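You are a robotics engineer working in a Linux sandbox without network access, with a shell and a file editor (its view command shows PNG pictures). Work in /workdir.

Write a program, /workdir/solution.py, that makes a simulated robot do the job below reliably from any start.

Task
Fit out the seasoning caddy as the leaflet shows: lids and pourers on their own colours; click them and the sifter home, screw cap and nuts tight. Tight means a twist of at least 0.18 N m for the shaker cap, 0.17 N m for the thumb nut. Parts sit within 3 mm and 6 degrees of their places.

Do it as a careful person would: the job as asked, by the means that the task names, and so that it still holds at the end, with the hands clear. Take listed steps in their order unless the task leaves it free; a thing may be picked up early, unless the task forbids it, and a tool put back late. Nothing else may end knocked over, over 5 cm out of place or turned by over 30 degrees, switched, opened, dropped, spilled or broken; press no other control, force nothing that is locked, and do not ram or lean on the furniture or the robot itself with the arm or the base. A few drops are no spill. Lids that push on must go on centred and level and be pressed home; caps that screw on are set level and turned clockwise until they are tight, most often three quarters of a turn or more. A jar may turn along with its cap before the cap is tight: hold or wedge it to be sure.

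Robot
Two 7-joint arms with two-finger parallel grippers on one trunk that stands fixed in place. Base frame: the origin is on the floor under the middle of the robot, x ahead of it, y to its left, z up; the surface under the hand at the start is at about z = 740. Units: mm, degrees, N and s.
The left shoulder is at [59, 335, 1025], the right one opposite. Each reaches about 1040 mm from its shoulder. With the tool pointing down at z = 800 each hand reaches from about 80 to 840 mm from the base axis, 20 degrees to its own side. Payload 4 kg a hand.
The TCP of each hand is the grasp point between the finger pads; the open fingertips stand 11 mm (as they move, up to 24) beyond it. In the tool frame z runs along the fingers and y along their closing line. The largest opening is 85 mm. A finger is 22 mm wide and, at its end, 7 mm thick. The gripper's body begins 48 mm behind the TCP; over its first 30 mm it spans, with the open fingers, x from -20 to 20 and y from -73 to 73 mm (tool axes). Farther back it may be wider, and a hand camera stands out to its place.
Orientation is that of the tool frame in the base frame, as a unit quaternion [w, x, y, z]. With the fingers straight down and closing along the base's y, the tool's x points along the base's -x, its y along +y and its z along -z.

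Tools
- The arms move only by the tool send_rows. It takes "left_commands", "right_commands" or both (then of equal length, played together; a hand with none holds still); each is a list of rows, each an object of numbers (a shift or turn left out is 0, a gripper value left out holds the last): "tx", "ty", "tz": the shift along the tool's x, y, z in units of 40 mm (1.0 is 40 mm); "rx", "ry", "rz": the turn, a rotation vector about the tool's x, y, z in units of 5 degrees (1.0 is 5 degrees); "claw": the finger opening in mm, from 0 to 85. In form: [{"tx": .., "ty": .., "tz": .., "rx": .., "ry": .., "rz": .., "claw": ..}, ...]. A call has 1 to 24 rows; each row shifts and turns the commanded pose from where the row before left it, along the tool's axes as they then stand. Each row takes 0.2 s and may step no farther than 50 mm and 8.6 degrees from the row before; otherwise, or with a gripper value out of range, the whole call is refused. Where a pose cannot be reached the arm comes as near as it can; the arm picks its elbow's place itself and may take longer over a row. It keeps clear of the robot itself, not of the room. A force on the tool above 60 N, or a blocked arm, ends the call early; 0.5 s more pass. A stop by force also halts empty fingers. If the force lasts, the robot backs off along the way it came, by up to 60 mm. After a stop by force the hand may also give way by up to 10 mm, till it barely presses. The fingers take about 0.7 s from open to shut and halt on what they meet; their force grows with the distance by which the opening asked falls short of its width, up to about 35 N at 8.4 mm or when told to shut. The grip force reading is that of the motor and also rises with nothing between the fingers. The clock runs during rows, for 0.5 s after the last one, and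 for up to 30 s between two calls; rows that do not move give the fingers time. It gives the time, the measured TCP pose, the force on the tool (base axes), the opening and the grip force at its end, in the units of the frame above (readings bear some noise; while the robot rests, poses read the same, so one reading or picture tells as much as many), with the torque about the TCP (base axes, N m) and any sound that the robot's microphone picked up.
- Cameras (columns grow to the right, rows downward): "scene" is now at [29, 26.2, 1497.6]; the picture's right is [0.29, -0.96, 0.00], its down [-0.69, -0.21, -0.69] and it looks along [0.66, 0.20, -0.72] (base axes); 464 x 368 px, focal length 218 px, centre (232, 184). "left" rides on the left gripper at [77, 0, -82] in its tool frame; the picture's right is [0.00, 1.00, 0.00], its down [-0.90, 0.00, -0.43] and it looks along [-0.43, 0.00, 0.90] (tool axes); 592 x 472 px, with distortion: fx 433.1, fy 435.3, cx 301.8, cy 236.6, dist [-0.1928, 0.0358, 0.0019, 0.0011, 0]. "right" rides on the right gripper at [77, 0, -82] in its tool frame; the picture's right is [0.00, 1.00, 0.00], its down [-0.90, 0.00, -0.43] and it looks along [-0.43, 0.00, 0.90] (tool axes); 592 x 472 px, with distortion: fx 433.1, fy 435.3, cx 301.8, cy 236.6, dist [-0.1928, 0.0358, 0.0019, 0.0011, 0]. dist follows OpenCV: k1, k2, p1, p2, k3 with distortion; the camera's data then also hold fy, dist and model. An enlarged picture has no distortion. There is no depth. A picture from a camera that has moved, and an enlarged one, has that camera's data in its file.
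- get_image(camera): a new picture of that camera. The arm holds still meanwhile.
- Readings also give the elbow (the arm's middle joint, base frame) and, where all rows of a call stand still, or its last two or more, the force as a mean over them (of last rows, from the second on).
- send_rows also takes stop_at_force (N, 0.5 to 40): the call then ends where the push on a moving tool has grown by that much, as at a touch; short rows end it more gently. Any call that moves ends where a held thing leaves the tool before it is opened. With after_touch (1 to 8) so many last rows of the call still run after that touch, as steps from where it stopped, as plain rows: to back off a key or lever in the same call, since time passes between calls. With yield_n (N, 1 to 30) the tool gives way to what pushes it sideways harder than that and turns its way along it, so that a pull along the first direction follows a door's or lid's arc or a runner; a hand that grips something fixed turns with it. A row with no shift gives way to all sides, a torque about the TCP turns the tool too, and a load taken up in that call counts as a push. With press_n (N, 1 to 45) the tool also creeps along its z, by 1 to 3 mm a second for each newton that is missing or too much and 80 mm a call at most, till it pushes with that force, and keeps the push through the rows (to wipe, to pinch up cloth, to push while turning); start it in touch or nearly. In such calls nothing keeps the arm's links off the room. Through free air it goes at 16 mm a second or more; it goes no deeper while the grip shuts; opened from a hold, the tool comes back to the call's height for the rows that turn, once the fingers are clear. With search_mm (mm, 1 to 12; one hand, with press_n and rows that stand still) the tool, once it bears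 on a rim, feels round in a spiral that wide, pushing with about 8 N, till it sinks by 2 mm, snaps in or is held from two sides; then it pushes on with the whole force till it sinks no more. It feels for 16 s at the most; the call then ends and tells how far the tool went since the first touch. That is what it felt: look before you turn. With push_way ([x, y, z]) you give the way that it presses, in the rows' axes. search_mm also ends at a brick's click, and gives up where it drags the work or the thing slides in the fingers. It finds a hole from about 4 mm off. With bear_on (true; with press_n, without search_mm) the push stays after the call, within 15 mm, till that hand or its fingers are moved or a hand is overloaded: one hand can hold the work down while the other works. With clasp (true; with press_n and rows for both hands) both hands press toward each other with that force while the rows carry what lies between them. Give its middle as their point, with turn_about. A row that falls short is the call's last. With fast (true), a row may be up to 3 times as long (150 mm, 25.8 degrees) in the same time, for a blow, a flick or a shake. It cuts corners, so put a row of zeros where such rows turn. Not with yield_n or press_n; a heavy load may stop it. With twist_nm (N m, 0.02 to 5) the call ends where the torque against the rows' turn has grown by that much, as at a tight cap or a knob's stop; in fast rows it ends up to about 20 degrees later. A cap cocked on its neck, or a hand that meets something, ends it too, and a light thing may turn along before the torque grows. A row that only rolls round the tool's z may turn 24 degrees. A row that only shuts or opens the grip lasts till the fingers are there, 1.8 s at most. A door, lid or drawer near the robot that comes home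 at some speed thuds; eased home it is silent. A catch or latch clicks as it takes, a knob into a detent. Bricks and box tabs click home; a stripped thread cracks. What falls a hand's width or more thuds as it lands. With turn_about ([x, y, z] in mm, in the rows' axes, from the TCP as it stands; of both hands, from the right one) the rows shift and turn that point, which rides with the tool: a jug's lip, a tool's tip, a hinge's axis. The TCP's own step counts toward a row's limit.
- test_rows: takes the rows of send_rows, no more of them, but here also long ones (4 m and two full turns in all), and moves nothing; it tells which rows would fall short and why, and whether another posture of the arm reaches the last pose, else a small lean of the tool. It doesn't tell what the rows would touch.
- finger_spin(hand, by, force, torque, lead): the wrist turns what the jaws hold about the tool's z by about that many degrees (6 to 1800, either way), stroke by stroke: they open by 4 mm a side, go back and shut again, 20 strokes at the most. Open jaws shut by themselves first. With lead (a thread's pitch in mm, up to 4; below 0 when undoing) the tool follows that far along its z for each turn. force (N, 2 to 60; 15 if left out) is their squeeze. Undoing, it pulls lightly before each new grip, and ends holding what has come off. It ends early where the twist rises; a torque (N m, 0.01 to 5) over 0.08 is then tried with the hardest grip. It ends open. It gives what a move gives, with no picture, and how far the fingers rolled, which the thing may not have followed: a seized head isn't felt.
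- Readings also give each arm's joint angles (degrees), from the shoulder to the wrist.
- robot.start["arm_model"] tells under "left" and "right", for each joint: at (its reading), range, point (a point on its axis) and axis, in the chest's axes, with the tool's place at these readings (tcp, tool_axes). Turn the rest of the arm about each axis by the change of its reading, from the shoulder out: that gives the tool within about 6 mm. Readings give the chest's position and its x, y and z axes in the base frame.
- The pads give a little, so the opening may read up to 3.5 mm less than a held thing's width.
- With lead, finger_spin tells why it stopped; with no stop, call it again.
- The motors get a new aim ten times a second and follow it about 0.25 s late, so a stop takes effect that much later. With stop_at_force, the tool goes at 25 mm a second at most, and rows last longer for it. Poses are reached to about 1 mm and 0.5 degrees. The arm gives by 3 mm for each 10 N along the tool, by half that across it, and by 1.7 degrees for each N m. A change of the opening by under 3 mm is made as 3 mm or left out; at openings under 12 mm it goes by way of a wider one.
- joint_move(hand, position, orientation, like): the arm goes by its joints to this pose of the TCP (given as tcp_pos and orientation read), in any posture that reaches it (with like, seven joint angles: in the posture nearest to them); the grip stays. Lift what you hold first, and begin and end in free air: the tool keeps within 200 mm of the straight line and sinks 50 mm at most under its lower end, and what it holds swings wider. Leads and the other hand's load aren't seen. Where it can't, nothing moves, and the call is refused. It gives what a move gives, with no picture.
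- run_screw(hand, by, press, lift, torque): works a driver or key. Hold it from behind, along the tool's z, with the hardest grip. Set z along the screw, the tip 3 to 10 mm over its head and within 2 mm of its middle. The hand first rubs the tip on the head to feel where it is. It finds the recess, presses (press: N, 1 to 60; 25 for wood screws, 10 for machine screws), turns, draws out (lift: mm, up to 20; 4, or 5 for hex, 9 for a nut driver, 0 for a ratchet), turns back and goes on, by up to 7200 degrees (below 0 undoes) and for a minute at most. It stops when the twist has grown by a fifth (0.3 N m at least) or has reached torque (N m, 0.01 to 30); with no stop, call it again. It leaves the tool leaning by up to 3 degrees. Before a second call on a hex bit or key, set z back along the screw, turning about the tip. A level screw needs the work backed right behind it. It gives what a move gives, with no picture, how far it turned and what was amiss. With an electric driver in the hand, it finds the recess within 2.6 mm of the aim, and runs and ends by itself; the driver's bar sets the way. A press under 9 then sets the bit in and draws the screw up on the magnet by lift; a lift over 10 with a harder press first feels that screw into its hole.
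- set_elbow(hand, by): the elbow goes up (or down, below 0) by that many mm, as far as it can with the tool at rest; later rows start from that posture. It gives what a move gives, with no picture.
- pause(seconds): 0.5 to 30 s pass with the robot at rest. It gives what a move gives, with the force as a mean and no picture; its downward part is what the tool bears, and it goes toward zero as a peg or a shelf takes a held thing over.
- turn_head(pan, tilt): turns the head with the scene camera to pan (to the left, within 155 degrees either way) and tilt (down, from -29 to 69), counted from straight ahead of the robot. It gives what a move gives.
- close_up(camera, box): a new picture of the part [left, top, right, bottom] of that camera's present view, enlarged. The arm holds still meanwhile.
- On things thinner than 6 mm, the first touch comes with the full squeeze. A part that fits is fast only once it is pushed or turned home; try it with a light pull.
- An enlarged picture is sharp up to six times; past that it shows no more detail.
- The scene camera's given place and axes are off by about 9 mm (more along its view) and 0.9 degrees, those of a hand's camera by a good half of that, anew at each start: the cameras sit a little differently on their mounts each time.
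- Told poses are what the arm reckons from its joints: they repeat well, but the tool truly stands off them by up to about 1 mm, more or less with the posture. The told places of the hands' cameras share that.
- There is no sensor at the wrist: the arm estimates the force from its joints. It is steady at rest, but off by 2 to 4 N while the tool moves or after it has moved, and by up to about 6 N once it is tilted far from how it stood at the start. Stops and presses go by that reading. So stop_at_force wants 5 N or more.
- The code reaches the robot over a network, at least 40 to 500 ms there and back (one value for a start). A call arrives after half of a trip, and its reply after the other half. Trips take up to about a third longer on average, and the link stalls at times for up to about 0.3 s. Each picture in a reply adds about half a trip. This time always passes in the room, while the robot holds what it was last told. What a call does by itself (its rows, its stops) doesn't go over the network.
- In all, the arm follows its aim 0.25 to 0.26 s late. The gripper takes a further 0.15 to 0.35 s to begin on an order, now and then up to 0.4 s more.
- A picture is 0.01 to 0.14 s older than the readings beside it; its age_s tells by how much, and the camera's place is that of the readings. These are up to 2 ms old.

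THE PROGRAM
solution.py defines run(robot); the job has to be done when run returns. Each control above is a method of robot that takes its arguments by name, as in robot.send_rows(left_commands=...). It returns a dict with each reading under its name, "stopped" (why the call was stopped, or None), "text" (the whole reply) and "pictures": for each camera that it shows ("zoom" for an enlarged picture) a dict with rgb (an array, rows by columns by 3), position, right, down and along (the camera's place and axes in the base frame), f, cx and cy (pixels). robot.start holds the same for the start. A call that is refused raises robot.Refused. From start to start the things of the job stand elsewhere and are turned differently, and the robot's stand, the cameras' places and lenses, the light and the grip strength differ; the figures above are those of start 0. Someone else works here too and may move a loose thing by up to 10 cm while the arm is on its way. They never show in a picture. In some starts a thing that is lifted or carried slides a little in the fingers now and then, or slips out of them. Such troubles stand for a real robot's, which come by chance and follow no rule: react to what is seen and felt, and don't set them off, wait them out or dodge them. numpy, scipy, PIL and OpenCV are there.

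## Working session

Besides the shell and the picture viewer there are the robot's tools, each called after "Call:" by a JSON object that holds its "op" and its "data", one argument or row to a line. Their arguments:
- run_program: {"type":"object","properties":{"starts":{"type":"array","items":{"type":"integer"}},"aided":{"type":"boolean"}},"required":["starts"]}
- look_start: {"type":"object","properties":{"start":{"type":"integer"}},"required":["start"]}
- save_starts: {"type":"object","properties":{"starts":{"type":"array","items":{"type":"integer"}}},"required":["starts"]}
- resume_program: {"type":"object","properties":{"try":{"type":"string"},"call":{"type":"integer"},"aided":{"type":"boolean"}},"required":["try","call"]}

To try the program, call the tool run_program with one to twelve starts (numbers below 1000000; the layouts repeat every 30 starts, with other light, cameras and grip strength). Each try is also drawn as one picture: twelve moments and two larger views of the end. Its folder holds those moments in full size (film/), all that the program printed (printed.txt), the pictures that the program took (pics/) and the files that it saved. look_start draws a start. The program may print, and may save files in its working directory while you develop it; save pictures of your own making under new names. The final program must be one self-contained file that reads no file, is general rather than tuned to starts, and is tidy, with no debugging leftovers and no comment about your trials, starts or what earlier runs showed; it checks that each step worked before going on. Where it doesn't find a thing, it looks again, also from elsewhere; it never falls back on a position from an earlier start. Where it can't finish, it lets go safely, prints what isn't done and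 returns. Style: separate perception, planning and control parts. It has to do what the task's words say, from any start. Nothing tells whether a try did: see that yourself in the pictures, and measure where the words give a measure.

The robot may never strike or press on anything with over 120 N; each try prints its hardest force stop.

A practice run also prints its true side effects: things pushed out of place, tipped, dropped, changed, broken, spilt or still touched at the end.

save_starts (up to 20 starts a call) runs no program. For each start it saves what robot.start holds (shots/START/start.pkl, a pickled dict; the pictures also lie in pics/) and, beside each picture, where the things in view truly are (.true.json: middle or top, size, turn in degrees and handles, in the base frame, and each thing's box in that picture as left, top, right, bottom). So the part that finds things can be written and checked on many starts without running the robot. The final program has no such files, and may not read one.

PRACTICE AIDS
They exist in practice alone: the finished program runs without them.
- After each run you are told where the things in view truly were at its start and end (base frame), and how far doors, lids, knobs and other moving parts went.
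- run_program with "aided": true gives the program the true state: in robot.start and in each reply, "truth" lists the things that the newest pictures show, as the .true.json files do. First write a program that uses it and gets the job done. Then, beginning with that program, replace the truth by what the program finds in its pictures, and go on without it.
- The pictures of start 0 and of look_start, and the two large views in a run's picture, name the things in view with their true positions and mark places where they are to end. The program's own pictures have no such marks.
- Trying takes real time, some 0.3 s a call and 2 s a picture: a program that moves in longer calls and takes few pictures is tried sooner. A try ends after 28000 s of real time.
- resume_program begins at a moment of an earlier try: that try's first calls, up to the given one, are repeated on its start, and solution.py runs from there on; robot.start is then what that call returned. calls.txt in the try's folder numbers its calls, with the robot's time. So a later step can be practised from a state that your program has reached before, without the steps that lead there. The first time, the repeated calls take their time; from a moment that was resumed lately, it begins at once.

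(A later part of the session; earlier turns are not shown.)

```bash
cd /workdir && cat src/e_ctrl.py; sed -n 1,350p src/f_job.py
```

```text
# ====================================================================== control

class Trouble(Exception):
    """A step didn't go as planned."""


def rows_along(poses):
    """The rows that lead from the first of the poses through the others."""
    steps = [inverse(a) @ b for a, b in zip(poses, poses[1:])]
    values = [[*(step[:3, 3] / 40), *(rotation_vector(step[:3, :3]) / 5)] for step in steps]
    return [dict(zip(('tx', 'ty', 'tz', 'rx', 'ry', 'rz'), map(float, row))) for row in values]


class Link:
    """Passes calls to the robot, and keeps its latest readings and the sounds that it has heard."""

    def __init__(self, robot):
        self.robot, self.readings, self.sounds = robot, dict(robot.start), []

    def call(self, control, **arguments):
        try:
            reply = getattr(self.robot, control)(**arguments)
        except self.robot.Refused as refusal:
            raise Trouble(f'the robot refused a call: {refusal}') from refusal
        self.readings.update(reply)
        for row in reply['text'].splitlines():
            if row.startswith('heard'):
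                self.sounds += re.findall('snap|pop|crack|thud', row)
        return reply


class Hand:
    """One arm with its gripper and camera. It keeps track of the pose that the arm was last sent to."""

    def __init__(self, link, side):
        self.link, self.side = link, side
        self.aim, self.aim_is_sure = self.pose, True
        self.mount = np.zeros(6)           # how the camera really sits, against CAMERA
        self.camera_shift = np.zeros(3)    # what its given place adds to the arm's readings
        self.load = None                   # the thing in the fingers
        self.grasp = self.grip = None      # how it was taken, and its pose in the tool frame as best known
        self.origin = None                 # a pose that it can be put back in
        self.turn = None                   # its planned turn against its goal, if it was taken for that

    def read(self, name):
        return np.array(self.link.readings[f'{self.side}_{name}'], float)

    @property
    def pose(self):
        return frame(self.read('tcp_pos'), Rotation.from_quat(np.roll(self.read('orientation'), -1)).as_matrix())

    @property
    def opening(self):
        return float(self.read('opening'))

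    def holds(self, grasp):
        return abs(self.opening - grasp.width + 0.5) < 3

    def take_on(self, thing, grasp, grip, origin):
        self.load, self.grasp, self.grip, self.origin, self.turn = thing, grasp, grip, origin, None

    def bodies(self, opening):
        """The hand and its load, each as boxes and their pose in the tool frame."""
        load = [(bounds(self.load.model)[None], self.grip)] if self.load else []
        return [(gripper_model(opening), np.eye(4)), *load]

    def can_follow(self, poses):
        """Asks the robot whether the arm would get through these poses."""
        rows = rows_along([self.aim, *path(self.side, [self.aim, *poses], 160, 40)])
        try:
            return 'every row is in reach' in self.link.call('test_rows', **{f'{self.side}_commands': rows})['text']
        except Trouble:
            return False

    def send(self, rows, **options):
        """Plays rows, in as many calls as it takes. Returns why they were stopped, if they were."""
        for first in range(0, len(rows), 24):
            reply = self.link.call('send_rows', **{f'{self.side}_commands': rows[first:first + 24]}, **options)
            if reply['stopped']:
                break
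        return reply['stopped']

    def move(self, goal, step=40.0, turn_step=8.0, via=(), claw=None, touching=False, **options):
        """Goes to a pose, straight or through others. Returns why the move was stopped, if it was."""
        rows = rows_along([self.aim, *path(self.side, [self.aim, *via, goal], step, turn_step)])
        if claw is not None:
            rows[0]['claw'] = float(claw)
        stopped = self.send(rows, **options)
        error = np.hstack([self.pose[:3, 3] - goal[:3, 3], rotation_vector(self.pose[:3, :3] @ goal[:3, :3].T)])
        if stopped:
            self.resync()
        elif touching:
            self.aim = goal
        else:
            error *= 0.3 if self.aim_is_sure and np.linalg.norm(error) < 2.5 else 1
            self.aim, self.aim_is_sure = frame(goal[:3, 3] + error[:3], rotation(error[3:]) @ goal[:3, :3]), True
        return stopped

    def resync(self):
        self.aim, self.aim_is_sure = self.pose, False

    def glide(self, goal, step=40.0, **options):
        """A move that nothing may stop."""
        stopped = self.move(goal, step, **options)
        if stopped:
            raise Trouble(f'the {self.side} hand was {stopped.split(";")[0]}')

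    def go(self, goal, step=40.0, **options):
        """A move through free air, which has to arrive."""
        for _ in range(2):
            self.glide(goal, step, **options)
            if np.linalg.norm(self.pose[:3, 3] - goal[:3, 3]) < 2.5:
                return
        if np.linalg.norm(self.pose[:3, 3] - goal[:3, 3]) > 8:
            raise Trouble(f'the {self.side} hand fell short of its goal')

    def claw(self, opening):
        self.send([{'claw': float(np.clip(opening, 0, 85))}])

    def ratchet(self, axis, angle, shut, opened):
        """One clockwise stroke about the plumb line through `axis`: shut, turn, open and come back."""
        arc = [shifted(turned(self.aim, -Z * angle * k, axis), -Z * k) for k in np.linspace(0, 1, 6)]
        stopped = self.send([{'claw': shut}, *rows_along(arc), {'claw': opened}, *rows_along(arc[::-1])])
        if stopped:
            self.resync()
            raise Trouble(f'the {self.side} hand was {stopped.split(";")[0]}')

    def wind_up(self, axis, angle, shut, opened, feeler):
        """A slow clockwise stroke and back, in which the fingers may slip. Returns the twist in its later part.

        feeler: the hand whose torque tells it. Single readings scatter, so several are averaged.
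        """
        start, readings = self.aim, []
        for claw, shares in ((shut, np.linspace(0.15, 1, 7)), (opened, np.linspace(0.8, 0, 5))):
            self.claw(claw)
            for share in shares:
                self.glide(turned(start, -Z * angle * share, axis), touching=True)
                readings.append(feeler.twist_about(axis))
            note('  force', self.read('grip_force'), np.array(readings))
        return (np.mean(readings[2:7]) - np.mean(readings[7:])) * (1 if feeler is self else -1)

    def pressing(self, touch, depth):
        """The pose to aim at for a push straight down: under load the arm gives way outward, too."""
        inward = unit((SHOULDER[self.side] - touch[:3, 3]) * (1, 1, 0))
        return shifted(touch, depth * (0.24 * inward - Z))

    def twist_about(self, point):
        """The torque on this hand about the plumb line through a point, in N m."""
        return float((self.read('moment') + np.cross(self.read('tcp_pos') - point, self.read('force')) / 1000)[2])

    def look(self):
        picture = self.link.call('get_image', camera=self.side)['pictures'][self.side]
        return View(picture, shifted(tool_of(picture), -self.camera_shift), self.opening, self.mount)


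# ====================================================================== the job: getting about, finding, carrying

LOOKOUTS = {'left': [(680, 200), (560, 500), (720, 500)], 'right': [(780, -130), (560, -130)]}
MORE_LOOKOUTS = {'left': [(500, 200), (580, 720), (760, 650)], 'right': [(560, -380), (780, -380), (520, 40)]}
PARKED = {'left': (430, 540, 1010), 'right': (430, -400, 1010)}


class Workplace:
    """The two hands and the things on the table: finds the things, picks them up and puts them down."""

    def __init__(self, robot):
        self.link = Link(robot)
        self.hands = {side: Hand(self.link, side) for side in ('left', 'right')}
        self.left, self.right = self.hands.values()
        self.tray, self.handle = Thing('tray', TRAY, 'walnut'), Thing('handle', HANDLE, 'walnut')
        self.long = Thing('long divider', LONG_DIVIDER, 'bamboo')
        self.shorts = [Thing('short divider', SHORT_DIVIDER, 'bamboo') for _ in range(2)]
        self.back_row = [Thing('black cruet', CRUET, 'black'), Thing('green cruet', CRUET, 'green'),
                         Thing('shaker', SHAKER, 'red')]
        self.stoppers = [Thing('black pourer', POURER, 'black'), Thing('green pourer', POURER, 'green'),
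                         Thing('sifter', SIFTER, 'dotted')]
        self.cap = Thing('cap', CAP, 'red')
        self.pots, self.lids = ([Thing(f'{colour} {name}', model, colour) for colour in ('blue', 'pink', 'yellow')]
                                for name, model in (('pot', POT), ('lid', LID)))
        self.nuts = [Thing('thumb nut', NUT, 'brass') for _ in range(2)]
        self.things = [self.tray, self.handle, self.long, *self.shorts, *self.back_row, *self.stoppers, self.cap,
                       *self.pots, *self.lids, *self.nuts]
        self.rack, self.leaflet = Thing('rack', RACK, 'bamboo'), Thing('leaflet', LEAFLET, 'printed')
        self.ground = None

    def known(self, *but):
        """The things whose places are known, but for these and those in the hands."""
        held = [hand.load for hand in self.hands.values()]
        return [thing for thing in [*self.things, self.rack, self.leaflet]
                if thing.pose is not None and not thing.is_lost and thing not in [*but, *held]]

    def obstacles(self, *but):
        return obstacle_points(self.known(*but))

    # ---------------------------------------------------------------- getting about

    def travel(self, hand, goal, opening=None):
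        """Like fly, but the other hand makes room first."""
        other = self.hands[OTHER[hand.side]]
        if other.load is None:
            self.park(other)
        self.fly(hand, goal, opening)

    def fly(self, hand, goal, opening=None):
        """Takes a hand over the things to a pose. A load is kept low, and over free table where that can be."""
        points, bodies = self.obstacles(), hand.bodies(max(hand.opening, opening or 0))
        way = route(hand.side, hand.aim, goal, bodies, points[::2])
        if hand.load:
            track = self.ground.track(*[(pose @ hand.grip)[:2, 3] for pose in (hand.aim, goal)], points[::4])
            low = route(hand.side, hand.aim, goal, bodies, points[::2], track)
            way = low if all(reaches(hand.side, pose) for pose in low) else way
            note('route', way is low, np.array([(pose @ hand.grip)[:3, 3] - Z * TABLE for pose in way[::5]]).round().astype(int).tolist())
        step = 25 if hand.load else 45
        if way[0][2, 3] > hand.aim[2, 3] + 1:
            hand.glide(way[0], step)
        hand.glide(way[-1], step, via=way[1:-1], claw=opening)
        if np.linalg.norm(hand.pose[:3, 3] - goal[:3, 3]) > 2.5:
            hand.go(goal, step)

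    def park(self, hand):
        spot = np.array(PARKED[hand.side], float)
        if np.linalg.norm(hand.pose[:3, 3] - spot) > 20:
            self.fly(hand, frame(spot, pointing(bearing(hand.side, spot) + 180, 10)))

    def look_down(self, hand, spot, height=440):
        self.travel(hand, camera_over(hand.side, spot, height), None if hand.load else 85)
        return hand.look()

    # ---------------------------------------------------------------- finding things

    def survey(self):
        """Finds the tray, sets both cameras right by it, and finds all the parts."""
        view = self.find_tray()
        middle = self.tray.position + Z * WALL
        ahead = bearing('left', middle)
        self.set_camera(self.left, (5, 5, 0.5, 0, 0, 1),
                        [frame(middle + Z * 135, pointing(ahead + yaw)) for yaw in (300, 210, 120, 30)]
                        + [camera_toward(middle, 280, pointing(ahead + 70, -20)), camera_over('left', middle, 330)])
        views = [view] + [self.look_down(self.left, spot) for spot in LOOKOUTS['left'][1:]]
        view.pose = view.tool @ CAMERA @ offset(self.left.mount)
        self.park(self.left)
        ahead = bearing('right', middle)
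        self.set_camera(self.right, (0.7, 0.7, 0.5, 0, 0, 0.1),
                        [camera_toward(middle, 380, pointing(ahead - 35, -15)),
                         camera_toward(middle, 260, pointing(ahead - 150, 35)),
                         camera_toward(middle, 400, pointing(ahead - 180, 50)),
                         camera_toward(middle, 260, pointing(ahead - 205, 40))])
        views += [self.look_down(self.right, spot) for spot in LOOKOUTS['right']]
        identify(views, [thing for thing in self.things if thing.pose is None], self.known())
        self.ground = Ground(self.known())
        for thing in self.things:
            if thing.pose is None:
                self.search(thing)
        self.ground = Ground(self.things)
        self.shorts.sort(key=lambda short: np.linalg.norm(short.position - self.long.position))
        along = np.cross(self.shorts[0].position - self.long.position, Z) @ self.shorts[0].pose[:3, 0]
        self.rack.pose = self.shorts[0].pose @ standing(-Z * RACK_FLOOR, 0 if along > 0 else 180)
        self.leaflet.pose = frame(self.handle.position)

    def find_tray(self):
        """Returns the view that showed it."""
        for side, spot in self.lookouts():
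            view = self.look_down(self.hands[side], spot)
            if identify([view], [self.tray], self.known(self.tray)):
                if not faces_front(view, self.tray.pose):
                    self.tray.pose = self.tray.pose @ standing((0, 0, 0), 180)
                return view
        raise Trouble('the tray was not found')

    def set_camera(self, hand, tray_doubt, poses):
        views, shifts = [], []
        for pose in poses:
            hand.move(pose, 45)
            views.append(hand.look())
            shifts.append(views[-1].tool[:3, 3] - hand.pose[:3, 3])
        hand.camera_shift = hand.camera_shift + np.mean(shifts, axis=0)
        for view in views:
            view.tool = shifted(view.tool, -np.mean(shifts, axis=0))
        pose = shifted(self.tray.pose, Z * (TABLE - self.tray.position[2]))
        for _ in range(3):
            hand.mount, found, support = calibrate(views, pose, tray_doubt, hand.mount)
            pose = found if hand is self.left else pose
        note('camera', hand.side, hand.mount, hand.camera_shift, found[:3, 3], heading(found[:3, 0]), support)
        if support < 0.5:
            raise Trouble(f'the {hand.side} camera could not be set by the tray')
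        self.tray.pose = shifted(pose, Z * (TABLE - pose[2, 3]))

    def lookouts(self, near=None):
        """Places to look down from, each with its hand; from `near` outward, if that is given."""
        spots = [(side, spot) for table in (LOOKOUTS, MORE_LOOKOUTS) for side in table for spot in table[side]]
        if near is None:
            return spots
        return [(nearest_side(near), near[:2]), *sorted(spots, key=lambda item: np.linalg.norm(item[1] - near[:2]))]

    def search(self, thing):
        """Looks for a thing where it was last, then from one lookout after another, and follows up each clue."""
        last, visited, best = None if thing.pose is None else thing.middle, [], (None, 0.18)
        for side, spot in self.lookouts(last):
            view = self.look_down(self.hands[side], spot)
            if last is None and identify([view], [thing], self.known()):
                return
            self.refresh(self.tray, view, 5.0)
            for clue in likely_spots([view], thing, self.known(thing), np.array([*spot, TABLE]) if last is None else last)[:3]:
                if self.ground.contains(clue, 120) and all(np.linalg.norm(clue - other) > 60 for other in visited):
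                    visited.append(clue)
                    best = max(best, self.hunt(thing, clue), key=lambda result: result[1])
                if best[1] > 0.27:
                    break
            if best[1] > 0.27 or len(visited) > 7:
                break
        if best[0] is None:
            raise Trouble(f'the {thing.name} was not found')
        thing.pose, thing.base, thing.is_lost = best[0], best[0][2, 3], False

    def hunt(self, thing, spot):
        """Looks at a spot from several sides. Returns the thing's likeliest pose there, and its merit."""
        hand, views = self.hands[nearest_side(spot)], []
        distance = 270 + np.ptp(thing.model.cloud, axis=0).max() / 3
        for pose in viewpoints(hand.side, spot, distance, self.known(thing)):
            self.travel(hand, pose, 85)
            views.append(hand.look())
        pose, merit = find_anyhow(views, thing, self.known(thing), spot)
        note('hunt', thing.name, spot, len(views), merit, *([] if pose is None else [pose[:3, 3], angle_between(pose[:3, 2], Z)]), truth_near(thing))
        return pose, merit

    def refresh(self, thing, view, doubt=3.0, least=0.35):
        """Measures anew where a resting thing is. Returns whether the view shows it there."""
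        others = self.known(thing)
        for hand in self.hands.values():
            if hand.load not in (None, thing):
                hand.load.pose = hand.pose @ hand.grip
                others.append(hand.load)
        pose, support = remeasure(thing, view, doubt, others)
        note('refresh', thing.name, pose[:3, 3] - thing.position, heading((pose @ inverse(thing.pose))[:3, 0]), support)
        if support < (0.5 if thing is self.tray else least):
            return False
        thing.move_to(pose)
        return True

    def check_tray(self):
        """Measures the tray from above, with a hand that holds something if there is one. Returns the view."""
        hand = self.right if self.right.load else self.left
        view = self.look_down(hand, self.tray.position, 400 if hand.load else 320)
        if not self.refresh(self.tray, view, 5.0) and not self.refresh(self.tray, view, 12.0):
            for pose in tray_guesses(view, self.tray):
                self.tray.move_to(pose)
                if self.refresh(self.tray, view, 5.0):
                    return self.look_down(hand, self.tray.position, 400 if hand.load else 320)
            raise Trouble('the tray is not where it was')
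        return view

    # ---------------------------------------------------------------- taking and bringing

    def take(self, thing, goal, sides, leans):
        """Grips a thing in a way that suits its goal. Returns the hand and the goal, turned as planned."""
        for hand in self.hands.values():
            if hand.load is thing:
                return hand, goal @ hand.turn
        for _ in range(8):
            was_sought = thing.is_lost
            if thing.is_lost:
                self.search(thing)
            plan = thing.is_upright and plan_transfer(thing, goal, self.obstacles(thing, self.leaflet), sides, leans)
            if not plan:
                self.rescue(thing)
            elif self.pick(thing, plan[0], was_sought):
                hand = self.hands[plan[0].side]
                hand.turn = inverse(goal) @ plan[1]
                return hand, plan[1]
        raise Trouble(f'the {thing.name} could not be gripped')

    def pick(self, thing, grasp, is_sure):
        """Comes to a thing, looks at it once more, grips and lifts it. Returns whether that worked."""
        hand, before, others = self.hands[grasp.side], thing.position, self.known(thing)
        note('pick', thing.name, grasp.side, grasp.width, coordinates(grasp.side, thing.pose @ grasp.pose))
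        self.travel(hand, backed_off(thing.pose @ grasp.pose, 80), grasp.opening)
        view = hand.look()
        is_seen = thing.is_upright and identify([view], [thing], others, before, 25) or self.refresh(thing, view, 2.5)
        thing.is_lost = not (is_seen or is_sure)
        if thing.is_lost or np.linalg.norm(thing.position - before) > 6:
            return False
        tool = thing.pose @ grasp.pose
        hand.go(backed_off(tool, 45))
        if not hand.move(tool, 6, stop_at_force=10) or np.linalg.norm(hand.pose[:3, 3] - tool[:3, 3]) < 3:
            hand.claw(0)
            note('grip', hand.opening, hand.read('grip_force'))
            if hand.holds(grasp):
                view = hand.look()
                self.refresh(thing, view, 1.5, 0.45)
                hand.take_on(thing, grasp, inverse(view.tool) @ thing.pose, thing.pose)
                note('held', (hand.grip @ grasp.pose)[:3, 3])
                hand.go(shifted(hand.aim, Z * 25), 8)
                return True
            hand.claw(grasp.opening)
        hand.move(backed_off(tool, 80), 15)
        thing.is_lost = True
        return False

    def check_grip(self, hand, view):
        if not hand.holds(hand.grasp):
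            raise Trouble(f'the {hand.load.name} has left the fingers')
        hand.grip = grip_seen(view, hand.load.model, hand.grip)

    def bring(self, hand, goal, target, entry):
        """Carries the held thing to `entry` mm over its goal, which rides with the target. Returns the goal."""
        local = inverse(target.pose) @ goal
        for is_last in (False, True):
            outlook = shifted(backed_off(target.pose @ local @ inverse(hand.grip), 60 + entry / 2), Z * entry / 2)
            lift = max(lift_needed(boxes, outlook @ at, self.obstacles(), 4) for boxes, at in hand.bodies(hand.opening))
            self.travel(hand, shifted(outlook, Z * max(lift, 0)))
            view = hand.look()
            self.check_grip(hand, view)
            if self.refresh(target, view, 4.0 if target is self.tray else 2.0, 0.3) or is_last:
                break
            self.refresh(target, self.check_tray())
        goal = target.pose @ local
        over = shifted(goal, Z * entry) @ inverse(hand.grip)
        hand.go(shifted(over, Z * max(0, hand.aim[2, 3] - over[2, 3])), 15)
        hand.go(over, 10)
        for _ in range(3):
            miss = inverse(goal) @ hand.pose @ hand.grip
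            note('miss', miss[:3, 3] - Z * entry, rotation_vector(miss[:3, :3]))
            if np.linalg.norm(miss[:2, 3]) < 0.8 and np.linalg.norm(rotation_vector(miss[:3, :3])) < 0.8:
                break
            hand.go(shifted(over, Z * 4), 4)
            hand.go(over, 2)
        return goal

    def lower(self, hand, goal, slack=3.5, depth=1.5):
        """Lowers the held thing till it rests, no more than `slack` over its goal. Returns its pose."""
        seat = goal @ inverse(hand.grip)
        if not hand.move(shifted(seat, Z * 5), 5, touching=True, stop_at_force=10):
            hand.move(hand.pressing(seat, depth), 1.5, touching=True, stop_at_force=10)
        height = (hand.pose @ hand.grip)[2, 3] - goal[2, 3]
        note('down', (hand.pose @ hand.grip - goal)[:3, 3], hand.read('force'))
        if height > slack or not hand.holds(hand.grasp):
            raise Trouble(f'the {hand.load.name} did not go down')
        return shifted(goal, Z * height)

    def release(self, hand, pose):
        """Opens the fingers and draws the hand back to where it sees the thing."""
        hand.claw(min(hand.grasp.opening, hand.grasp.width + 10))
        hand.load.pose, hand.load.base, hand.load = pose, pose[2, 3], None
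        hand.move(backed_off(hand.aim, 30), 8)
        hand.move(backed_off(hand.aim, 50), 25)

    def put_down(self, hand, pose):
        self.travel(hand, shifted(pose, Z * 25) @ inverse(hand.grip))
        self.lower(hand, pose, 99, 5)
        self.release(hand, pose)

    # ---------------------------------------------------------------- things that have fallen

    def rescue(self, thing):
        """Stands a thing up on free table, or comes a step closer to that."""
        for hand in self.hands.values():
            self.park(hand)
        for play, spared in ((14, ()), (7, (self.leaflet,))):
            planner = RescuePlanner(thing, self.obstacles(thing, *spared), self.ground, play)
            plan = next((plan for plan in planner.plans() if self.is_in_reach(thing, plan)), None)
            if plan:
                note('rescue', thing.name, play, plan.rest[:3, 3], plan.rest[2, 2], plan.meeting is not None)
                hand = self.hands[plan.pick.side]
                if self.pick(thing, plan.pick, True):
                    self.put_down(self.hand_over(hand, plan) if plan.taker else hand, plan.rest)
                return
            neighbour = self.in_the_way_of(thing)
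            if neighbour:
                self.rescue(neighbour)
                return
        raise Trouble(f'there is no way to grip the {thing.name}')

    def in_the_way_of(self, thing):
        """The nearest loose part that stands close by a fallen one, if any."""
        surface = KDTree(obstacle_points([thing]))
        gaps = {other: surface.query(obstacle_points([other]))[0].min() for other in self.known(thing)
                if other in self.things[1:] and other.is_upright and not other.carrier and not thing.is_upright}
        return min((other for other in gaps if gaps[other] < 25), key=gaps.get, default=None)

    def is_in_reach(self, thing, plan):
        moves = [(plan.pick, thing.pose, plan.rest)]
        if plan.taker:
            moves = [(plan.pick, thing.pose, plan.meeting), (plan.taker, plan.meeting, plan.rest)]
        for grasp, *poses in moves:
            first, last = (pose @ grasp.pose for pose in poses)
            if not self.hands[grasp.side].can_follow([backed_off(first, 80), first, shifted(first, Z * 60),
                                                      shifted(last, Z * 60), last, backed_off(last, 80)]):
                return False
        return True

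    def hand_over(self, giver, plan):
        """Passes the held thing to the other hand, and returns that."""
        thing, taker, tool = giver.load, self.hands[plan.taker.side], plan.meeting @ plan.taker.pose
        self.travel(giver, plan.meeting @ inverse(giver.grip))
        self.fly(taker, backed_off(tool, 90), plan.taker.opening)
        taker.go(backed_off(tool, 40), 15)
        taker.go(tool, 6, stop_at_force=12)
        taker.claw(0)
        note('taken over', taker.opening, taker.read('force'), giver.read('force'))
        if not taker.holds(plan.taker):
            raise Trouble(f'the {thing.name} could not be handed over')
        giver.claw(giver.grasp.opening)
        giver.load = None
        taker.take_on(thing, plan.taker, inverse(plan.taker.pose), plan.rest)
        giver.go(backed_off(giver.aim, 90), 10)
```

```bash
cd /workdir && sed -n 350,700p src/f_job.py; cat dev/hooks.py dev/build.py dev/lg.sh dev/show.py dev/sub.py
```

```text
        giver.go(backed_off(giver.aim, 90), 10)
        return taker

    def draw_back(self):
        """Takes both hands up and out of the work; a thing that is still held stays in the fingers."""
        for hand in sorted(self.hands.values(), key=lambda hand: hand.load is not None):
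            hand.resync()
            if hand.load and not hand.holds(hand.grasp):
                hand.load.pose, hand.load.is_lost, hand.load = hand.aim @ hand.grip, True, None
            if not hand.load and hand.read('grip_force') > 10:
                hand.claw(hand.opening + 12)
            if hand.aim[2, 3] < TABLE + 240:
                hand.move(shifted(hand.aim, Z * 50) if hand.load else backed_off(hand.aim, 70), 8)

    def put_back(self, hand):
        """Puts the held thing back where it was taken from, to be looked for afresh."""
        thing = hand.load
        self.put_down(hand, hand.origin)
        thing.is_lost = True


# ====================================================================== the job: the leaflet's steps

class Job(Workplace):
    """Fits out the caddy."""

    def cells(self):
        """Each jar's place in the tray."""
        return {jar: frame((x, y, FLOOR)) for row, y in ((self.back_row, CELL_Y), (self.pots, -CELL_Y))
                for jar, x in zip(row, (-CELL_X, 0, CELL_X))}

    def steps(self):
        """The leaflet's steps in their order, each as the part, what fits it, and where."""
        cells = self.cells()
        return [(self.long, self.fit_divider, standing(Z * FLOOR)),
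                *((short, self.fit_divider, standing((x, 0, FLOOR), 90)) for short, x in zip(self.shorts, (-36, 36))),
                *((jar, self.stand_jar, cells[jar]) for jar in self.back_row),
                *((stopper, self.click_on, jar) for stopper, jar in zip(self.stoppers, self.back_row)),
                (self.cap, self.screw_cap, self.back_row[2]),
                *((pot, self.stand_jar, cells[pot]) for pot in self.pots),
                *((lid, self.click_on, pot) for lid, pot in zip(self.lids, self.pots)),
                (self.handle, self.fit_handle, frame(Z * WALL)),
                *((nut, self.screw_nut, end) for nut, end in zip(self.nuts, (-1, 1)))]

    def carry_out(self, thing, step, where):
        """Does a step. After a setback it draws back, takes stock and tries again."""
        for attempt in range(7):
            try:
                if attempt:
                    self.draw_back()
                    for hand in self.hands.values():
                        if hand.load and (hand.turn is None or attempt % 3 == 0):
                            self.put_back(hand)
                    self.check_tray()
                return step(thing, where)
            except Trouble as trouble:
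                note('TROUBLE', trouble)
                print(f'Setback with the {thing.name}: {trouble}.')
        raise Trouble(f'the {thing.name} could not be fitted')

    def leave(self):
        """Puts down what is still held, and takes both hands clear."""
        self.draw_back()
        for hand in self.hands.values():
            if hand.load:
                self.put_back(hand)
        for hand in self.hands.values():
            self.park(hand)

    # ---------------------------------------------------------------- dividers and jars

    def fit_divider(self, divider, place):
        """One end goes in first and feels for its wall, so that the other is sure to clear its own."""
        hand, goal = self.take(divider, self.tray.pose @ place, ['left'], (0, 10, 20))
        local = inverse(self.tray.pose) @ goal
        self.bring(hand, goal, self.tray, 52)
        entered = 20 + divider.model.cloud[:, 0].max() * np.sin(np.radians(5))

        def slide_to(along, height, slant, step=1.5):
            pose = self.tray.pose @ local @ frame((along, 0, height), rotation(Y * slant))
            stopped = hand.move(pose @ inverse(hand.grip), step, 1.0, touching=True, stop_at_force=10)
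            note('slide to', along, height, in_slot(), hand.read('force'))
            return not stopped

        def in_slot():
            return (inverse(self.tray.pose @ local) @ hand.pose @ hand.grip)[:3, 3]

        if slide_to(-3.5, 50, 5, 4) and slide_to(-3.5, entered, 5):
            self.refresh(self.tray, hand.look())
            for along in (1.0, 3.0, 5.0, 7.0):
                before = self.tray.pose @ local
                slide_to(along, entered, 5, 1)
                self.refresh(self.tray, hand.look())
                if (inverse(before) @ self.tray.pose @ local)[0, 3] > 0.7:
                    break
            along = in_slot()[0] - 0.2
            if slide_to(along, entered, 5) and slide_to(along, 19, 0):
                slide_to(along, -0.5, 0, 2)
        if in_slot()[2] > 9 or not hand.holds(hand.grasp):
            raise Trouble('it did not go into its slot')
        self.release(hand, self.tray.pose @ local)
        divider.mount_on(self.tray)
        if not is_seated(self.check_tray(), divider, self.known(divider)):
            divider.unmount()
            divider.is_lost = True
            raise Trouble('it does not sit in its slot')

    def stand_jar(self, jar, place):
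        hand, goal = self.take(jar, self.tray.pose @ place, ['right', 'left'], range(0, 55, 5))
        goal = self.bring(hand, goal, self.tray, 52)
        self.lower(hand, goal, 8, 2.5)
        self.release(hand, goal)
        jar.is_lost = not self.refresh(jar, hand.look(), 2.0, 0.22)
        if jar.is_lost:
            raise Trouble('it does not stand in its cell')
        jar.mount_on(self.tray)

    def measure_jars(self):
        """Returns how far each jar in the tray is from the middle of its cell, in the base frame."""
        view, misses = self.check_tray(), {}
        for jar, cell in self.cells().items():
            if jar.carrier and self.refresh(jar, view, 2.5, 0.3):
                misses[jar] = (jar.position - apply(self.tray.pose, cell[:3, 3])) * (1, 1, 0)
        note('jars', *[miss[:2] for miss in misses.values()])
        return misses

    def centre_jars(self):
        """Slides each closed jar that stands off its place there, by its closure."""
        hand = self.left
        for _ in range(3):
            astray = {jar: miss for jar, miss in self.measure_jars().items() if jar.riders and np.linalg.norm(miss) > 1.8}
            for jar, miss in astray.items():
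                closure = jar.riders[-1]
                width, height = GRIPS[closure.model]
                grip = plan_upright(closure.position + Z * (height + fingertip(width)), width + 12, self.obstacles(jar, *jar.riders))
                self.travel(hand, backed_off(grip, 40), width + 12)
                hand.go(grip, 6, stop_at_force=10)
                hand.claw(0)
                hand.move(shifted(grip, -miss), 1, touching=True)
                hand.claw(width + 12)
                hand.go(backed_off(hand.aim, 40), 10)
                jar.move_to(shifted(jar.pose, -miss))
            if not astray:
                return

    # ---------------------------------------------------------------- closures

    def set_on(self, closure, jar, height, entry):
        """Lays a closure loosely on its jar, where it rests at about that height."""
        hand, goal = self.take(closure, frame(jar.position + Z * height), ['left', 'right'], range(0, 45, 5))
        goal = self.bring(hand, goal, jar, entry)
        self.lower(hand, goal)
        self.release(hand, goal)
        closure.mount_on(jar)

    def confirm_on(self, closure, view):
        """Measures a closure that was laid on, and gives it up for lost if the view doesn't show it there."""
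        if not self.refresh(closure, view, 1.5, 0.25):
            closure.unmount()
            closure.is_lost = True
            raise Trouble('it does not lie where it was put')

    def click_on(self, closure, jar):
        """Presses a closure home with the fingertips, till its click is heard."""
        depth, top, opening = {POURER: (8, 20.3, 13), SIFTER: (7, 11.3, 13), LID: (6.7, 25.5, 0)}[closure.model]
        hand, seat = self.left, jar.model.height - depth
        if not closure.carrier:
            self.link.sounds.clear()
            self.set_on(closure, jar, seat + 1.5, depth + 6)
        touch = plan_upright(closure.position + Z * (top + fingertip(opening)), opening, self.obstacles(closure, jar))
        self.travel(hand, backed_off(touch, 50), 60)
        before = closure.position
        self.confirm_on(closure, hand.look())
        touch = shifted(touch, closure.position - before)
        hand.claw(opening)
        hand.go(backed_off(touch, 5), 10)
        for push in range(4, 30, 4):
            hand.move(hand.pressing(touch, push), 2, touching=True)
            note('press', push, hand.pose[:3, 3] - touch[:3, 3], hand.read('force'))
            if hand.read('force')[2] > (14 if self.has_clicked() else 34):
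                break
        hand.move(touch, 3, touching=True)
        hand.go(backed_off(touch, 25), 10)
        hand.claw(60)
        if not self.has_clicked():
            raise Trouble('it did not click home')
        closure.pose = frame(jar.position + Z * seat)

    def has_clicked(self):
        return [sound for sound in self.link.sounds if sound in ('snap', 'pop')][-1:] == ['snap']

    def screw_cap(self, cap, shaker):
        if not cap.carrier:
            self.set_on(cap, shaker, 74.5, 17)
            self.confirm_on(cap, self.look_down(self.left, cap.position, 260))
            self.run_down(cap)
        self.tighten(cap, shaker)
        self.centre_jars()

    def run_down(self, cap):
        """Spins the cap down its thread; a light push keeps the jar from turning along."""
        hand, yaw = self.left, bearing('left', cap.position) + 300
        for _ in range(3):
            grip = frame(cap.position + Z * (10 + fingertip(51.4)), pointing(yaw))
            self.travel(hand, backed_off(grip, 30), 64)
            hand.go(grip, 8, stop_at_force=12)
            hand.claw(0)
            hand.move(hand.pressing(grip, 9), 3, touching=True)
            end = shifted(turned(grip, -Z * 250, grip[:3, 3]), -Z * 250 / 360 * 3)
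            hand.move(hand.pressing(end, 9), 3, 20, touching=True)
            note('spun', hand.pose[:3, 3] - grip[:3, 3], hand.read('force'))
            hand.move(end, 3, touching=True)
            hand.claw(64)
            cap.pose = shifted(cap.pose, -Z * 2)
            hand.go(backed_off(end, 30), 10)

    def tighten(self, cap, shaker):
        """The right hand holds the jar and feels the twist, while the left one turns till its fingers slip."""
        left, right = self.left, self.right
        cap.pose = frame(shaker.position + Z * 68.5)
        self.measure_jars()
        hold = plan_hold(shaker, self.obstacles(shaker, *shaker.riders))
        if hold is None:
            raise Trouble('there is no way to hold the shaker')
        grip = frame(shaker.position + Z * (81 + fingertip(51.4)), pointing(heading(hold[:3, 2]) + 220))
        self.fly(left, backed_off(grip, 170), 64)
        self.fly(right, backed_off(hold, 70), 66)
        right.go(backed_off(hold, 30), 10)
        right.go(hold, 5, stop_at_force=10)
        right.claw(0)
        left.go(backed_off(grip, 30), 20)
        left.go(grip, 5, stop_at_force=10)
        tight_strokes = 0
        for _ in range(12):
            twist = left.wind_up(shaker.position, 70, 48.5, 64, right)
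            note('twist', twist)
            tight_strokes += twist > 0.24
            if tight_strokes == 2:
                break
        left.go(backed_off(left.aim, 170), 20)
        right.claw(66)
        right.go(backed_off(hold, 70), 10)
        if tight_strokes < 2:
            raise Trouble('it did not get tight')

    # ---------------------------------------------------------------- handle and nuts

    def fit_handle(self, handle, place):
        """The hand that holds the handle can't see its feet, so the other one sights them onto the studs."""
        if not self.left.load:
            self.centre_jars()
        hand, goal = self.take(handle, self.tray.pose @ place, ['left'], (0, 10, 20, 30))
        goal = self.bring(hand, goal, self.tray, 24)
        holes = np.array([X, -X]) * STUD_X
        for _ in range(3):
            self.sight_handle(hand)
            miss = apply(inverse(goal) @ handle.pose, holes) - holes
            note('holes', miss[0], miss[1])
            hand.go(shifted(goal, Z * 22) @ inverse(hand.grip), 4, turn_step=1)
            if np.abs(miss[:, :2]).max() < 2.5:
                break
        self.lower(hand, goal)
        self.release(hand, goal)
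        handle.mount_on(self.tray)

    def sight_handle(self, holder):
        """Measures the held handle against the tray, which each of the views shows with it."""
        self.handle.pose = holder.aim @ holder.grip
        views, across = [], heading(self.tray.pose[:3, 1])
        for end, way, lean, distance in ((1, 97, 55, 260), (1, 42, 60, 260), (-1, 32, 70, 330)):
            stud = apply(self.tray.pose, np.array([end * STUD_X, 0, 48]))
            self.right.move(camera_toward(stud, distance, pointing(across + way + 180, lean)), 45, claw=85)
            view = self.right.look()
            seen, _ = fit_pose(TRAY, self.tray.pose, [view], (2, 2, 2, 0.3, 0.3, 0.3), [*self.known(self.tray), self.handle])
            view.move_by(self.tray.pose @ inverse(seen))
            views.append(view)
        self.right.move(shifted(self.right.aim, Z * 40 - Y * 300), 45)
        self.park(self.right)
        if not holder.holds(holder.grasp):
            raise Trouble('it has left the fingers')
        self.handle.pose, support = fit_pose(HANDLE, self.handle.pose, views, (2.5, 2.5, 2.5, 1.5, 1.5, 0.7),
                                             self.known(self.tray), self.handle.pose @ frame(Z * 50))
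        note('handle support', support)
        holder.grip = inverse(holder.aim) @ self.handle.pose

    def screw_nut(self, nut, end):
        """Spins a nut down with a light squeeze, then winds it up with a firmer one till the fingers slip."""
        hand = self.left
        if not nut.carrier:
            if not hand.load:
                self.check_tray()
            hand, goal = self.take(nut, self.tray.pose @ frame((end * STUD_X, 0, 43)), ['left'], (0, 5, 10, 15))
            goal = self.bring(hand, goal, self.tray, 12)
            self.lower(hand, goal, 3)
            self.release(hand, goal)
            nut.mount_on(self.tray)
        axes = pointing(heading(-end * self.tray.pose[:3, 0]), -10)
        middle = frame(np.array([*nut.position[:2], TABLE + 46]) - axes[:, 2] * fingertip(24.4), axes)
        self.travel(hand, backed_off(middle, 60), 32)
        self.confirm_on(nut, hand.look())
        hand.go(middle, 6, stop_at_force=10)
        for strokes in (10, 10, 10, 3, 3, 3, 3, 3):
            hand.go(turned(middle, Z * 40, nut.position), 4)
            for _ in range(strokes):
                hand.ratchet(nut.position, 80, 22.0, 31.0)
            nut.pose = shifted(nut.pose, -Z * min(strokes * 0.2, nut.position[2] - TABLE - WALL - 3))
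            seen, support = fit_pose(NUT, nut.pose, [hand.look()], (0.3, 0.3, 2, 0, 0, 0))
            note('nut', seen[:3, 3] - self.tray.position, support, hand.read('force'))
            if seen[2, 3] < TABLE + WALL + 5.5 and nut.position[2] < TABLE + WALL + 3.1:
                hand.go(turned(middle, Z * 15, nut.position), 4)
                if all(hand.wind_up(nut.position, 35, 19.5, 31, hand) > 0.2 for _ in range(2)):
                    hand.go(backed_off(hand.aim, 80), 10)
                    return
        raise Trouble('it did not get tight')


def run(robot):
    job, done = Job(robot), 0
    try:
        job.survey()
        for thing, step, where in job.steps():
            checkpoint(job, thing)
            job.carry_out(thing, step, where)
            done += 1
        checkpoint(job, None)
        job.centre_jars()
        print('The caddy is fitted out.')
    except Trouble as trouble:
        print(f'Stopped: {trouble}. Not done:', ', '.join(step[0].name for step in job.steps()[done:]) or 'the last check')
    try:
        job.leave()
    except Trouble as trouble:
        print(f'The hands are not clear: {trouble}.')


# ---- dev hooks
import pickle, time, traceback, os
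np.set_printoptions(suppress=True, precision=2, linewidth=200)
_log = open('log.txt', 'w'); _n = [0, 0, 0.0]; _t0 = time.time()
def note(*a):
    print('[%d p%d %.0fs]' % (_n[0], _n[1], _n[2]), *[('%.2f' % x if isinstance(x, (float, np.floating)) else x) for x in a], file=_log, flush=True)
class Spy:
    def __init__(s, r): s.r = r; s.start = r.start; s.Refused = r.Refused
    def __getattr__(s, name):
        def call(**k):
            _n[0] += 1; rep = getattr(s.r, name)(**k); _n[2] = rep.get('t', _n[2])
            if name == 'get_image': TRUTH[0] = rep.get('truth')
            extra = [l for l in rep['text'].split('\n') if l and not l.startswith(('t:', 'left_', 'right_', 'chest', 'head', 'left joints', 'right joints'))]
            if extra and name not in ('get_image', 'close_up'): note('  <' + name + '>', rep['stopped'], '|', ' / '.join(extra)[:300])
            return rep
        return call
TRUTH = [None]
def truth_of(*names):
    t = TRUTH[0]
    if t is None: return ''
    t = t.get('things', t) if isinstance(t, dict) else t
    return [(x['name'], x.get('centre'), x.get('yaw'), x.get('tilt')) for x in t if any(n in x['name'] for n in names)]
NAMES={'black cruet':'soy','green cruet':'vinegar','shaker':'chilli shaker','blue pot':'salt pot','pink pot':'sugar pot','yellow pot':'pepper pot'}
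def truth_near(thing):
    r = truth_of(NAMES.get(thing.name, thing.name.split()[-1] if thing.model in (POURER, LID, NUT) else thing.name))
    return r and [x[1:] for x in r]
_look = Hand.look
def _saving_look(self, *a, **k):
    v = _look(self, *a, **k); _n[1] += 1
    os.makedirs('v', exist_ok=True)
    cv2.imwrite('v/%03d.png' % _n[1], v.rgb[..., ::-1])
    j = JOB[0]
    pickle.dump(dict(side=self.side, tool=v.tool, opening=v.opening, mount=self.mount, focal=v.focal, centre=v.centre, lens=v.lens,
                     load=self.load and j.things.index(self.load), grip=self.grip, poses=[t.pose for t in j.things], rack=j.rack.pose, lost=[t.is_lost for t in j.things], call=_n[0]), open('v/%03d.pkl' % _n[1], 'wb'))
    return v
Hand.look = _saving_look
JOB = [None]
_init = Job.__init__
def _job_init(self, robot):
    _init(self, robot); JOB[0] = self
Job.__init__ = _job_init
def checkpoint(job, thing):
    k = [s[0] for s in job.steps()].index(thing) if thing else 19
    note('=========== step', k, thing and thing.name, 'call', _n[0], 'real', round(time.time() - _t0))
    order = lambda l: [job.things.index(t) for t in l]
    pickle.dump(dict(poses=[t.pose for t in job.things + [job.rack, job.leaflet]], ground=job.ground.__dict__, riders=[order(t.riders) for t in job.things], shorts=order(job.shorts), nuts=order(job.nuts), n=list(_n),
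                     hands={s: (h.mount, h.camera_shift, h.aim) for s, h in job.hands.items()}), open('cp%d.pkl' % k, 'wb'))
    if k >= STOP: raise SystemExit
def restore(job, path):
    d = pickle.load(open(path, 'rb'))
    for t, p in zip(job.things + [job.rack, job.leaflet], d['poses']): t.pose = p
    for t, r in zip(job.things, d['riders']):
        for i in r: job.things[i].mount_on(t)
    job.ground = Ground(job.things)
    if 'ground' in d: job.ground.__dict__.update(d['ground'])
    job.shorts = [job.things[i] for i in d['shorts']]; job.nuts = [job.things[i] for i in d['nuts']]; _n[:] = d['n']
    for s, (m, c, a) in d['hands'].items(): job.hands[s].mount, job.hands[s].camera_shift, job.hands[s].aim = m, c, a
_run = run
def run(robot):
    robot = Spy(robot)
    try:
        if RESUME:
            _survey, _steps = Job.survey, Job.steps
            job = Job(robot); restore(job, '/workdir/runs/%s/cp%d.pkl' % RESUME)
            if EXPERIMENT: EXPERIMENT(job, robot)
            else:
                for thing, step, where in job.steps()[RESUME[1]:]:
                    checkpoint(job, thing); job.carry_out(thing, step, where)
                checkpoint(job, None); job.centre_jars(); job.leave()
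        elif EXPERIMENT:
            job = Job(robot); job.survey(); checkpoint(job, job.long); EXPERIMENT(job, robot)
        else: _run(robot)
    except SystemExit: pass
    except Exception:
        note(traceback.format_exc()); print(traceback.format_exc().strip().split('\n')[-1][:200])
    note('END real', round(time.time() - _t0))
EXPERIMENT = None
import sys,glob,re
# build.py [stop=N] [resume=run:step] [exp=file] | final
a=dict(x.split('=') if '=' in x else (x,1) for x in sys.argv[1:])
src=''.join(open(f).read() for f in sorted(glob.glob('/workdir/src/[a-f]_*.py')))
if 'final' in a:
    import ast
    t=ast.parse(src); L=src.split('\n'); drop=set()
    for n in ast.walk(t):
        if isinstance(n,ast.Expr) and isinstance(n.value,ast.Call) and getattr(n.value.func,'id','') in('note','checkpoint'): drop|=set(range(n.lineno-1,n.end_lineno))
    src='\n'.join(l for i,l in enumerate(L) if i not in drop).rstrip()+'\n'
else:
    r=a.get('resume'); src+=open('/workdir/dev/hooks.py').read()
    src+='STOP=%d\nRESUME=%r\n'%(int(a.get('stop',99)),r and (r.split(':')[0],int(r.split(':')[1])))
    if 'exp' in a: src+=open(a['exp']).read()
compile(src,'s','exec'); open('/workdir/solution.py','w').write(src)
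#!/bin/bash
# lg.sh RUN [grep -v pattern]
grep -v "${2:-zzzz}" /workdir/runs/$1/log.txt | sed 's/^\[\([0-9]*\) p\([0-9]*\) [0-9]*s\]/\1 p\2/; s/  */ /g' | cut -c1-${W:-150}
exec(open('/workdir/dev/lib.py').read())
# show.py run [raw] [cols=3] [scale=1] n...
run=sys.argv[1]; o=dict(a.split('=') for a in sys.argv[2:] if '=' in a); ims=[]
for n in [int(a) for a in sys.argv[2:] if a.isdigit()]:
    v=rec(run,n); im=v.rgb[...,::-1].copy(); ts=[t for t in v.things if t.pose is not None]
    if 'raw' not in sys.argv:
        for t in ts:
            P,_=visible_contour(v,t.model,t.pose,[x for x in ts if x is not t])
            for u in v.project(P): cv2.circle(im,tuple(np.round(u*16).astype(int)),8,(255,255,0) if v.load is None or t is not v.things[v.load] else (255,0,255),-1,cv2.LINE_AA,4)
    cv2.putText(im,str(n),(4,20),0,0.7,(0,0,255),2); ims.append(im)
sheet(ims,'/workdir/tmp/a.png',int(o.get('cols',3)),float(o.get('scale',1)))
def sub(path, a, b, n=1):
    path = '/workdir/' + path
    s = open(path).read(); assert s.count(a) >= 1, (path, a); assert n == 0 or s.count(a) == 1, ('many', path, a)
    open(path, 'w').write(s.replace(a, b))
def between(path, a, b, new):
    path = '/workdir/' + path
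    s = open(path).read(); i = s.index(a); j = s.index(b, i) if b else len(s)
    open(path, 'w').write(s[:i] + new + s[j:])
```

```bash
cd /workdir && python3 dev/build.py && cat dev/t5.py && cat dev/lib.py && (timeout 560 python3 dev/t5.py > tmp/t5.out 2>&1; tail -45 tmp/t5.out | cut -c1-120)
```

```text
exec(open('/workdir/dev/lib.py').read())
V='v' in sys.argv
if V:
    def note(*a): print(*[round(x,2) if isinstance(x,float) else x for x in a])
runs=['025_start2','026_start9','026_start10','026_start11','027_start7']; src={'025_start2':'023_start2','027_start7':'023_start7'}
sel=[a for a in sys.argv[1:] if ':' in a]; ims=[]; out={}
for run in runs:
    cp=pickle.load(open(f'runs/{src.get(run,run)}/cp0.pkl','rb')); rack=Thing('rack',RACK,'bamboo'); rack.pose=cp['poses'][-1]
    if (cp['poses'][2][:3,3]-rack.position)@rack.pose[:3,1]>0: rack.pose=rack.pose@standing((0,0,0),180)
    for i,n,x in pickle.load(open(f'runs/{run}/drops.pkl','rb')):
        tag=f'{run[9:]}:{n}'
        if sel and tag not in sel: continue
        vs=[rec(run,n+k) for k in range(4)]; th=vs[0].things[i]; known=[t for t in vs[0].things if t.pose is not None and t is not th]+[rack]
        t0=time.time(); cl=clues(vs[0],th,known); c=np.array(x['centre'],float)
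        d=[np.linalg.norm(k[:2]-c[:2]) for k in cl]; k=int(np.argmin(d)) if d else -1
        tray=vs[0].things[0]; tp,_=fit_pose(TRAY,tray.pose,vs,(6,6,0,0,0,2),known[1:])
        if run[:3]=='027': tray.riders=vs[0].things[2:8]
        tray.move_to(tp)
        pose,merit=find_anyhow(vs,th,known,c+(30,30,0))
        mid=apply(pose,bounds(th.model).mean(0))
        print(tag,COLS[i],f'clue {k}/{len(cl)} d{d[k] if d else -1:.0f}','merit %.2f'%merit,'err',(mid-c).round(0) if 'none' not in x else mid.round(0),'tilt %.0f'%angle_between(pose[:3,2],Z),x.get('tilt'),'%.1fs'%(time.time()-t0))
        out[tag]=(run,n,i,pose,rack.pose)
        for v in vs[1:4] if sel else vs[2:3]:
            s=max(50,np.ptp(th.model.cloud,axis=0).max()*1.0); u=v.project(mid); M=np.array([[110/s,0,110-u[0]*110/s],[0,110/s,110-u[1]*110/s]])
            im=cv2.warpAffine(v.rgb[...,::-1].copy(),M,(220,220),flags=cv2.INTER_CUBIC)
            if sel: ims.append(cv2.cvtColor(cv2.warpAffine((v.mask(tint(th))*255).astype(np.uint8),M,(220,220)),cv2.COLOR_GRAY2BGR))
            for q in v.project(visible_contour(v,th.model,pose,known)[0]): cv2.circle(im,tuple(np.round((M@[*q,1])*16).astype(int)),9,(255,255,0),-1,cv2.LINE_AA,4)
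            cv2.putText(im,tag,(4,16),0,0.55,(0,0,255),2); ims.append(im)
C=6 if sel else 8
while len(ims)%C: ims.append(ims[0]*0)
cv2.imwrite('tmp/a.png',np.vstack([np.hstack(ims[i:i+C]) for i in range(0,len(ims),C)]))
if not sel: pickle.dump(out,open('tmp/fallen.pkl','wb'))
import glob,pickle,time,sys,os
def note(*a): pass
exec(''.join(open(f).read() for f in sorted(glob.glob('/workdir/src/[a-e]_*.py'))))
np.set_printoptions(suppress=True,precision=2,linewidth=170)
def load(f,six=np.zeros(6)):
    p,(P,R),w=pickle.load(open(f,'rb'))
    v=View(p,tool_of(p),w,np.array(six,float)); v.bias=v.tool[:3,3]-P; v.dR=rotation_vector(R.T@v.tool[:3,:3])
    return v
def overlay(v,items,others=()):
    im=v.rgb[...,::-1].copy()
    for model,pose in items:
        P,_=visible_contour(v,model,pose,others)
        for u in v.project(P): cv2.circle(im,tuple(np.round(u*16).astype(int)),9,(255,255,0),-1,cv2.LINE_AA,4)
    return im
def sheet(ims,out,cols=3,scale=1):
    ims=[cv2.resize(i,(int(592*scale),int(472*scale)),interpolation=cv2.INTER_AREA) for i in ims]
    while len(ims)%cols: ims.append(np.zeros_like(ims[0]))
    cv2.imwrite(out,np.vstack([np.hstack(ims[i:i+cols]) for i in range(0,len(ims),cols)]))
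MODELS=[TRAY,HANDLE,LONG_DIVIDER,SHORT_DIVIDER,SHORT_DIVIDER,CRUET,CRUET,SHAKER,POURER,POURER,SIFTER,CAP,POT,POT,POT,LID,LID,LID,NUT,NUT]
COLS='walnut walnut bamboo bamboo bamboo black green red black green dotted red blue pink yellow blue pink yellow brass brass'.split()
def rec(run,n):
    d=pickle.load(open(f'/workdir/runs/{run}/v/{n:03d}.pkl','rb')); rgb=cv2.imread(f'/workdir/runs/{run}/v/{n:03d}.png')[...,::-1].copy()
    v=View(dict(rgb=rgb,f=d['focal'][0],fy=d['focal'][1],cx=d['centre'][0]+.5,cy=d['centre'][1]+.5,dist=d['lens']),d['tool'],d['opening'],d['mount'])
    v.things=[Thing(str(i),m,c) for i,(m,c) in enumerate(zip(MODELS,COLS))]
    for t,p in zip(v.things,d['poses']): t.pose=p
    v.load=d['load']; v.grip=d['grip']
    if v.load is not None: v.things[v.load].pose=v.tool@v.grip
    return v
2:18 black clue 1/5 d1 merit 0.30 err [ 0.  0. -0.] tilt 55 54 5.8s
2:24 green clue 0/1 d2 merit 0.54 err [-0. -1.  1.] tilt 90 90 4.6s
2:30 dotted clue 0/15 d23 merit 0.46 err [522. -86. 746.] tilt 0 None 5.5s
2:36 brass clue 0/2 d3 merit 0.54 err [710. 441. 748.] tilt 0 None 2.3s
2:42 brass clue 1/3 d21 merit 0.56 err [596. 354. 783.] tilt 0 None 4.2s
2:48 red clue 0/1 d52 merit 0.57 err [761. 601. 751.] tilt 0 None 1.5s
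2:54 blue clue 0/1 d0 merit 0.49 err [ 0. -0. -0.] tilt 0 0 2.2s
2:60 pink clue 0/1 d2 merit 0.52 err [-0.  0.  0.] tilt 0 0 2.2s
2:66 yellow clue 0/2 d60 merit 0.45 err [-61.  13.  -0.] tilt 0 0 3.9s
2:72 pink clue 1/2 d8 merit 0.53 err [-0. -1. -0.] tilt 90 90 2.7s
2:80 green clue 0/1 d3 merit 0.47 err [ 0. -0.  1.] tilt 64 63 2.3s
2:86 black clue 0/1 d38 merit 0.28 err [ 0.  1. -0.] tilt 90 90 5.8s
2:92 bamboo clue 1/2 d32 merit 0.56 err [-0. -1.  1.] tilt 90 90 4.4s
9:18 bamboo clue 0/1 d2 merit 0.65 err [-0. -0.  0.] tilt 90 90 2.1s
9:24 walnut clue 3/7 d1 merit 0.54 err [ 0. -0.  0.] tilt 0 0 14.5s
9:30 red clue 0/1 d2 merit 0.43 err [ 0.  0. -0.] tilt 90 90 1.7s
9:36 black clue 0/7 d0 merit 0.56 err [-0. -0.  0.] tilt 0 0 4.5s
10:18 bamboo clue 0/1 d5 merit 0.56 err [-0.  0.  2.] tilt 91 85 2.0s
10:24 walnut clue 3/6 d8 merit 0.43 err [0. 1. 0.] tilt 0 0 13.5s
10:30 bamboo clue 0/2 d2 merit 0.59 err [-1.  1.  1.] tilt 87 87 4.2s
10:36 red clue 0/1 d4 merit 0.50 err [ 1. -0. -0.] tilt 90 90 1.8s
10:42 black clue 2/10 d4 merit 0.26 err [-1.  2.  3.] tilt 38 90 4.7s
11:18 bamboo clue 0/1 d2 merit 0.59 err [-1.  1.  2.] tilt 90 90 2.2s
11:24 walnut clue 0/9 d47 merit 0.38 err [-1.  2.  2.] tilt 90 92 4.8s
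11:30 bamboo clue 0/2 d2 merit 0.64 err [-1.  0.  0.] tilt 90 90 4.2s
11:36 red clue 0/1 d3 merit 0.55 err [-1.  1. -0.] tilt 90 90 1.8s
11:42 black clue 0/6 d2 merit 0.44 err [-1.  1. -1.] tilt 54 54 4.6s
7:50 black clue 1/4 d4 merit 0.21 err [ 1.  0. -0.] tilt 90 90 5.4s
7:60 green clue 0/1 d4 merit 0.27 err [-1. -2.  3.] tilt 43 129 1.8s
7:66 dotted clue 1/13 d43 merit 0.38 err [562. 195. 754.] tilt 170 None 5.4s
7:72 brass clue 2/3 d63 merit 0.55 err [591. 138. 754.] tilt 180 None 4.2s
7:78 red clue 0/1 d34 merit 0.52 err [567. 567. 759.] tilt 159 None 1.4s
7:84 blue clue 0/1 d4 merit 0.62 err [ 0. -0. -0.] tilt 0 0 2.0s
7:90 pink clue 0/2 d8 merit 0.58 err [ 1. -1.  2.] tilt 24 24 3.7s
7:96 yellow clue 0/2 d3 merit 0.50 err [-0. -1.  0.] tilt 140 141 3.7s
7:103 pink clue 0/2 d9 merit 0.70 err [ 1. -1.  1.] tilt 70 70 4.0s
7:109 brass clue 0/1 d77 merit 0.52 err [702. 518. 752.] tilt 90 None 1.3s
```

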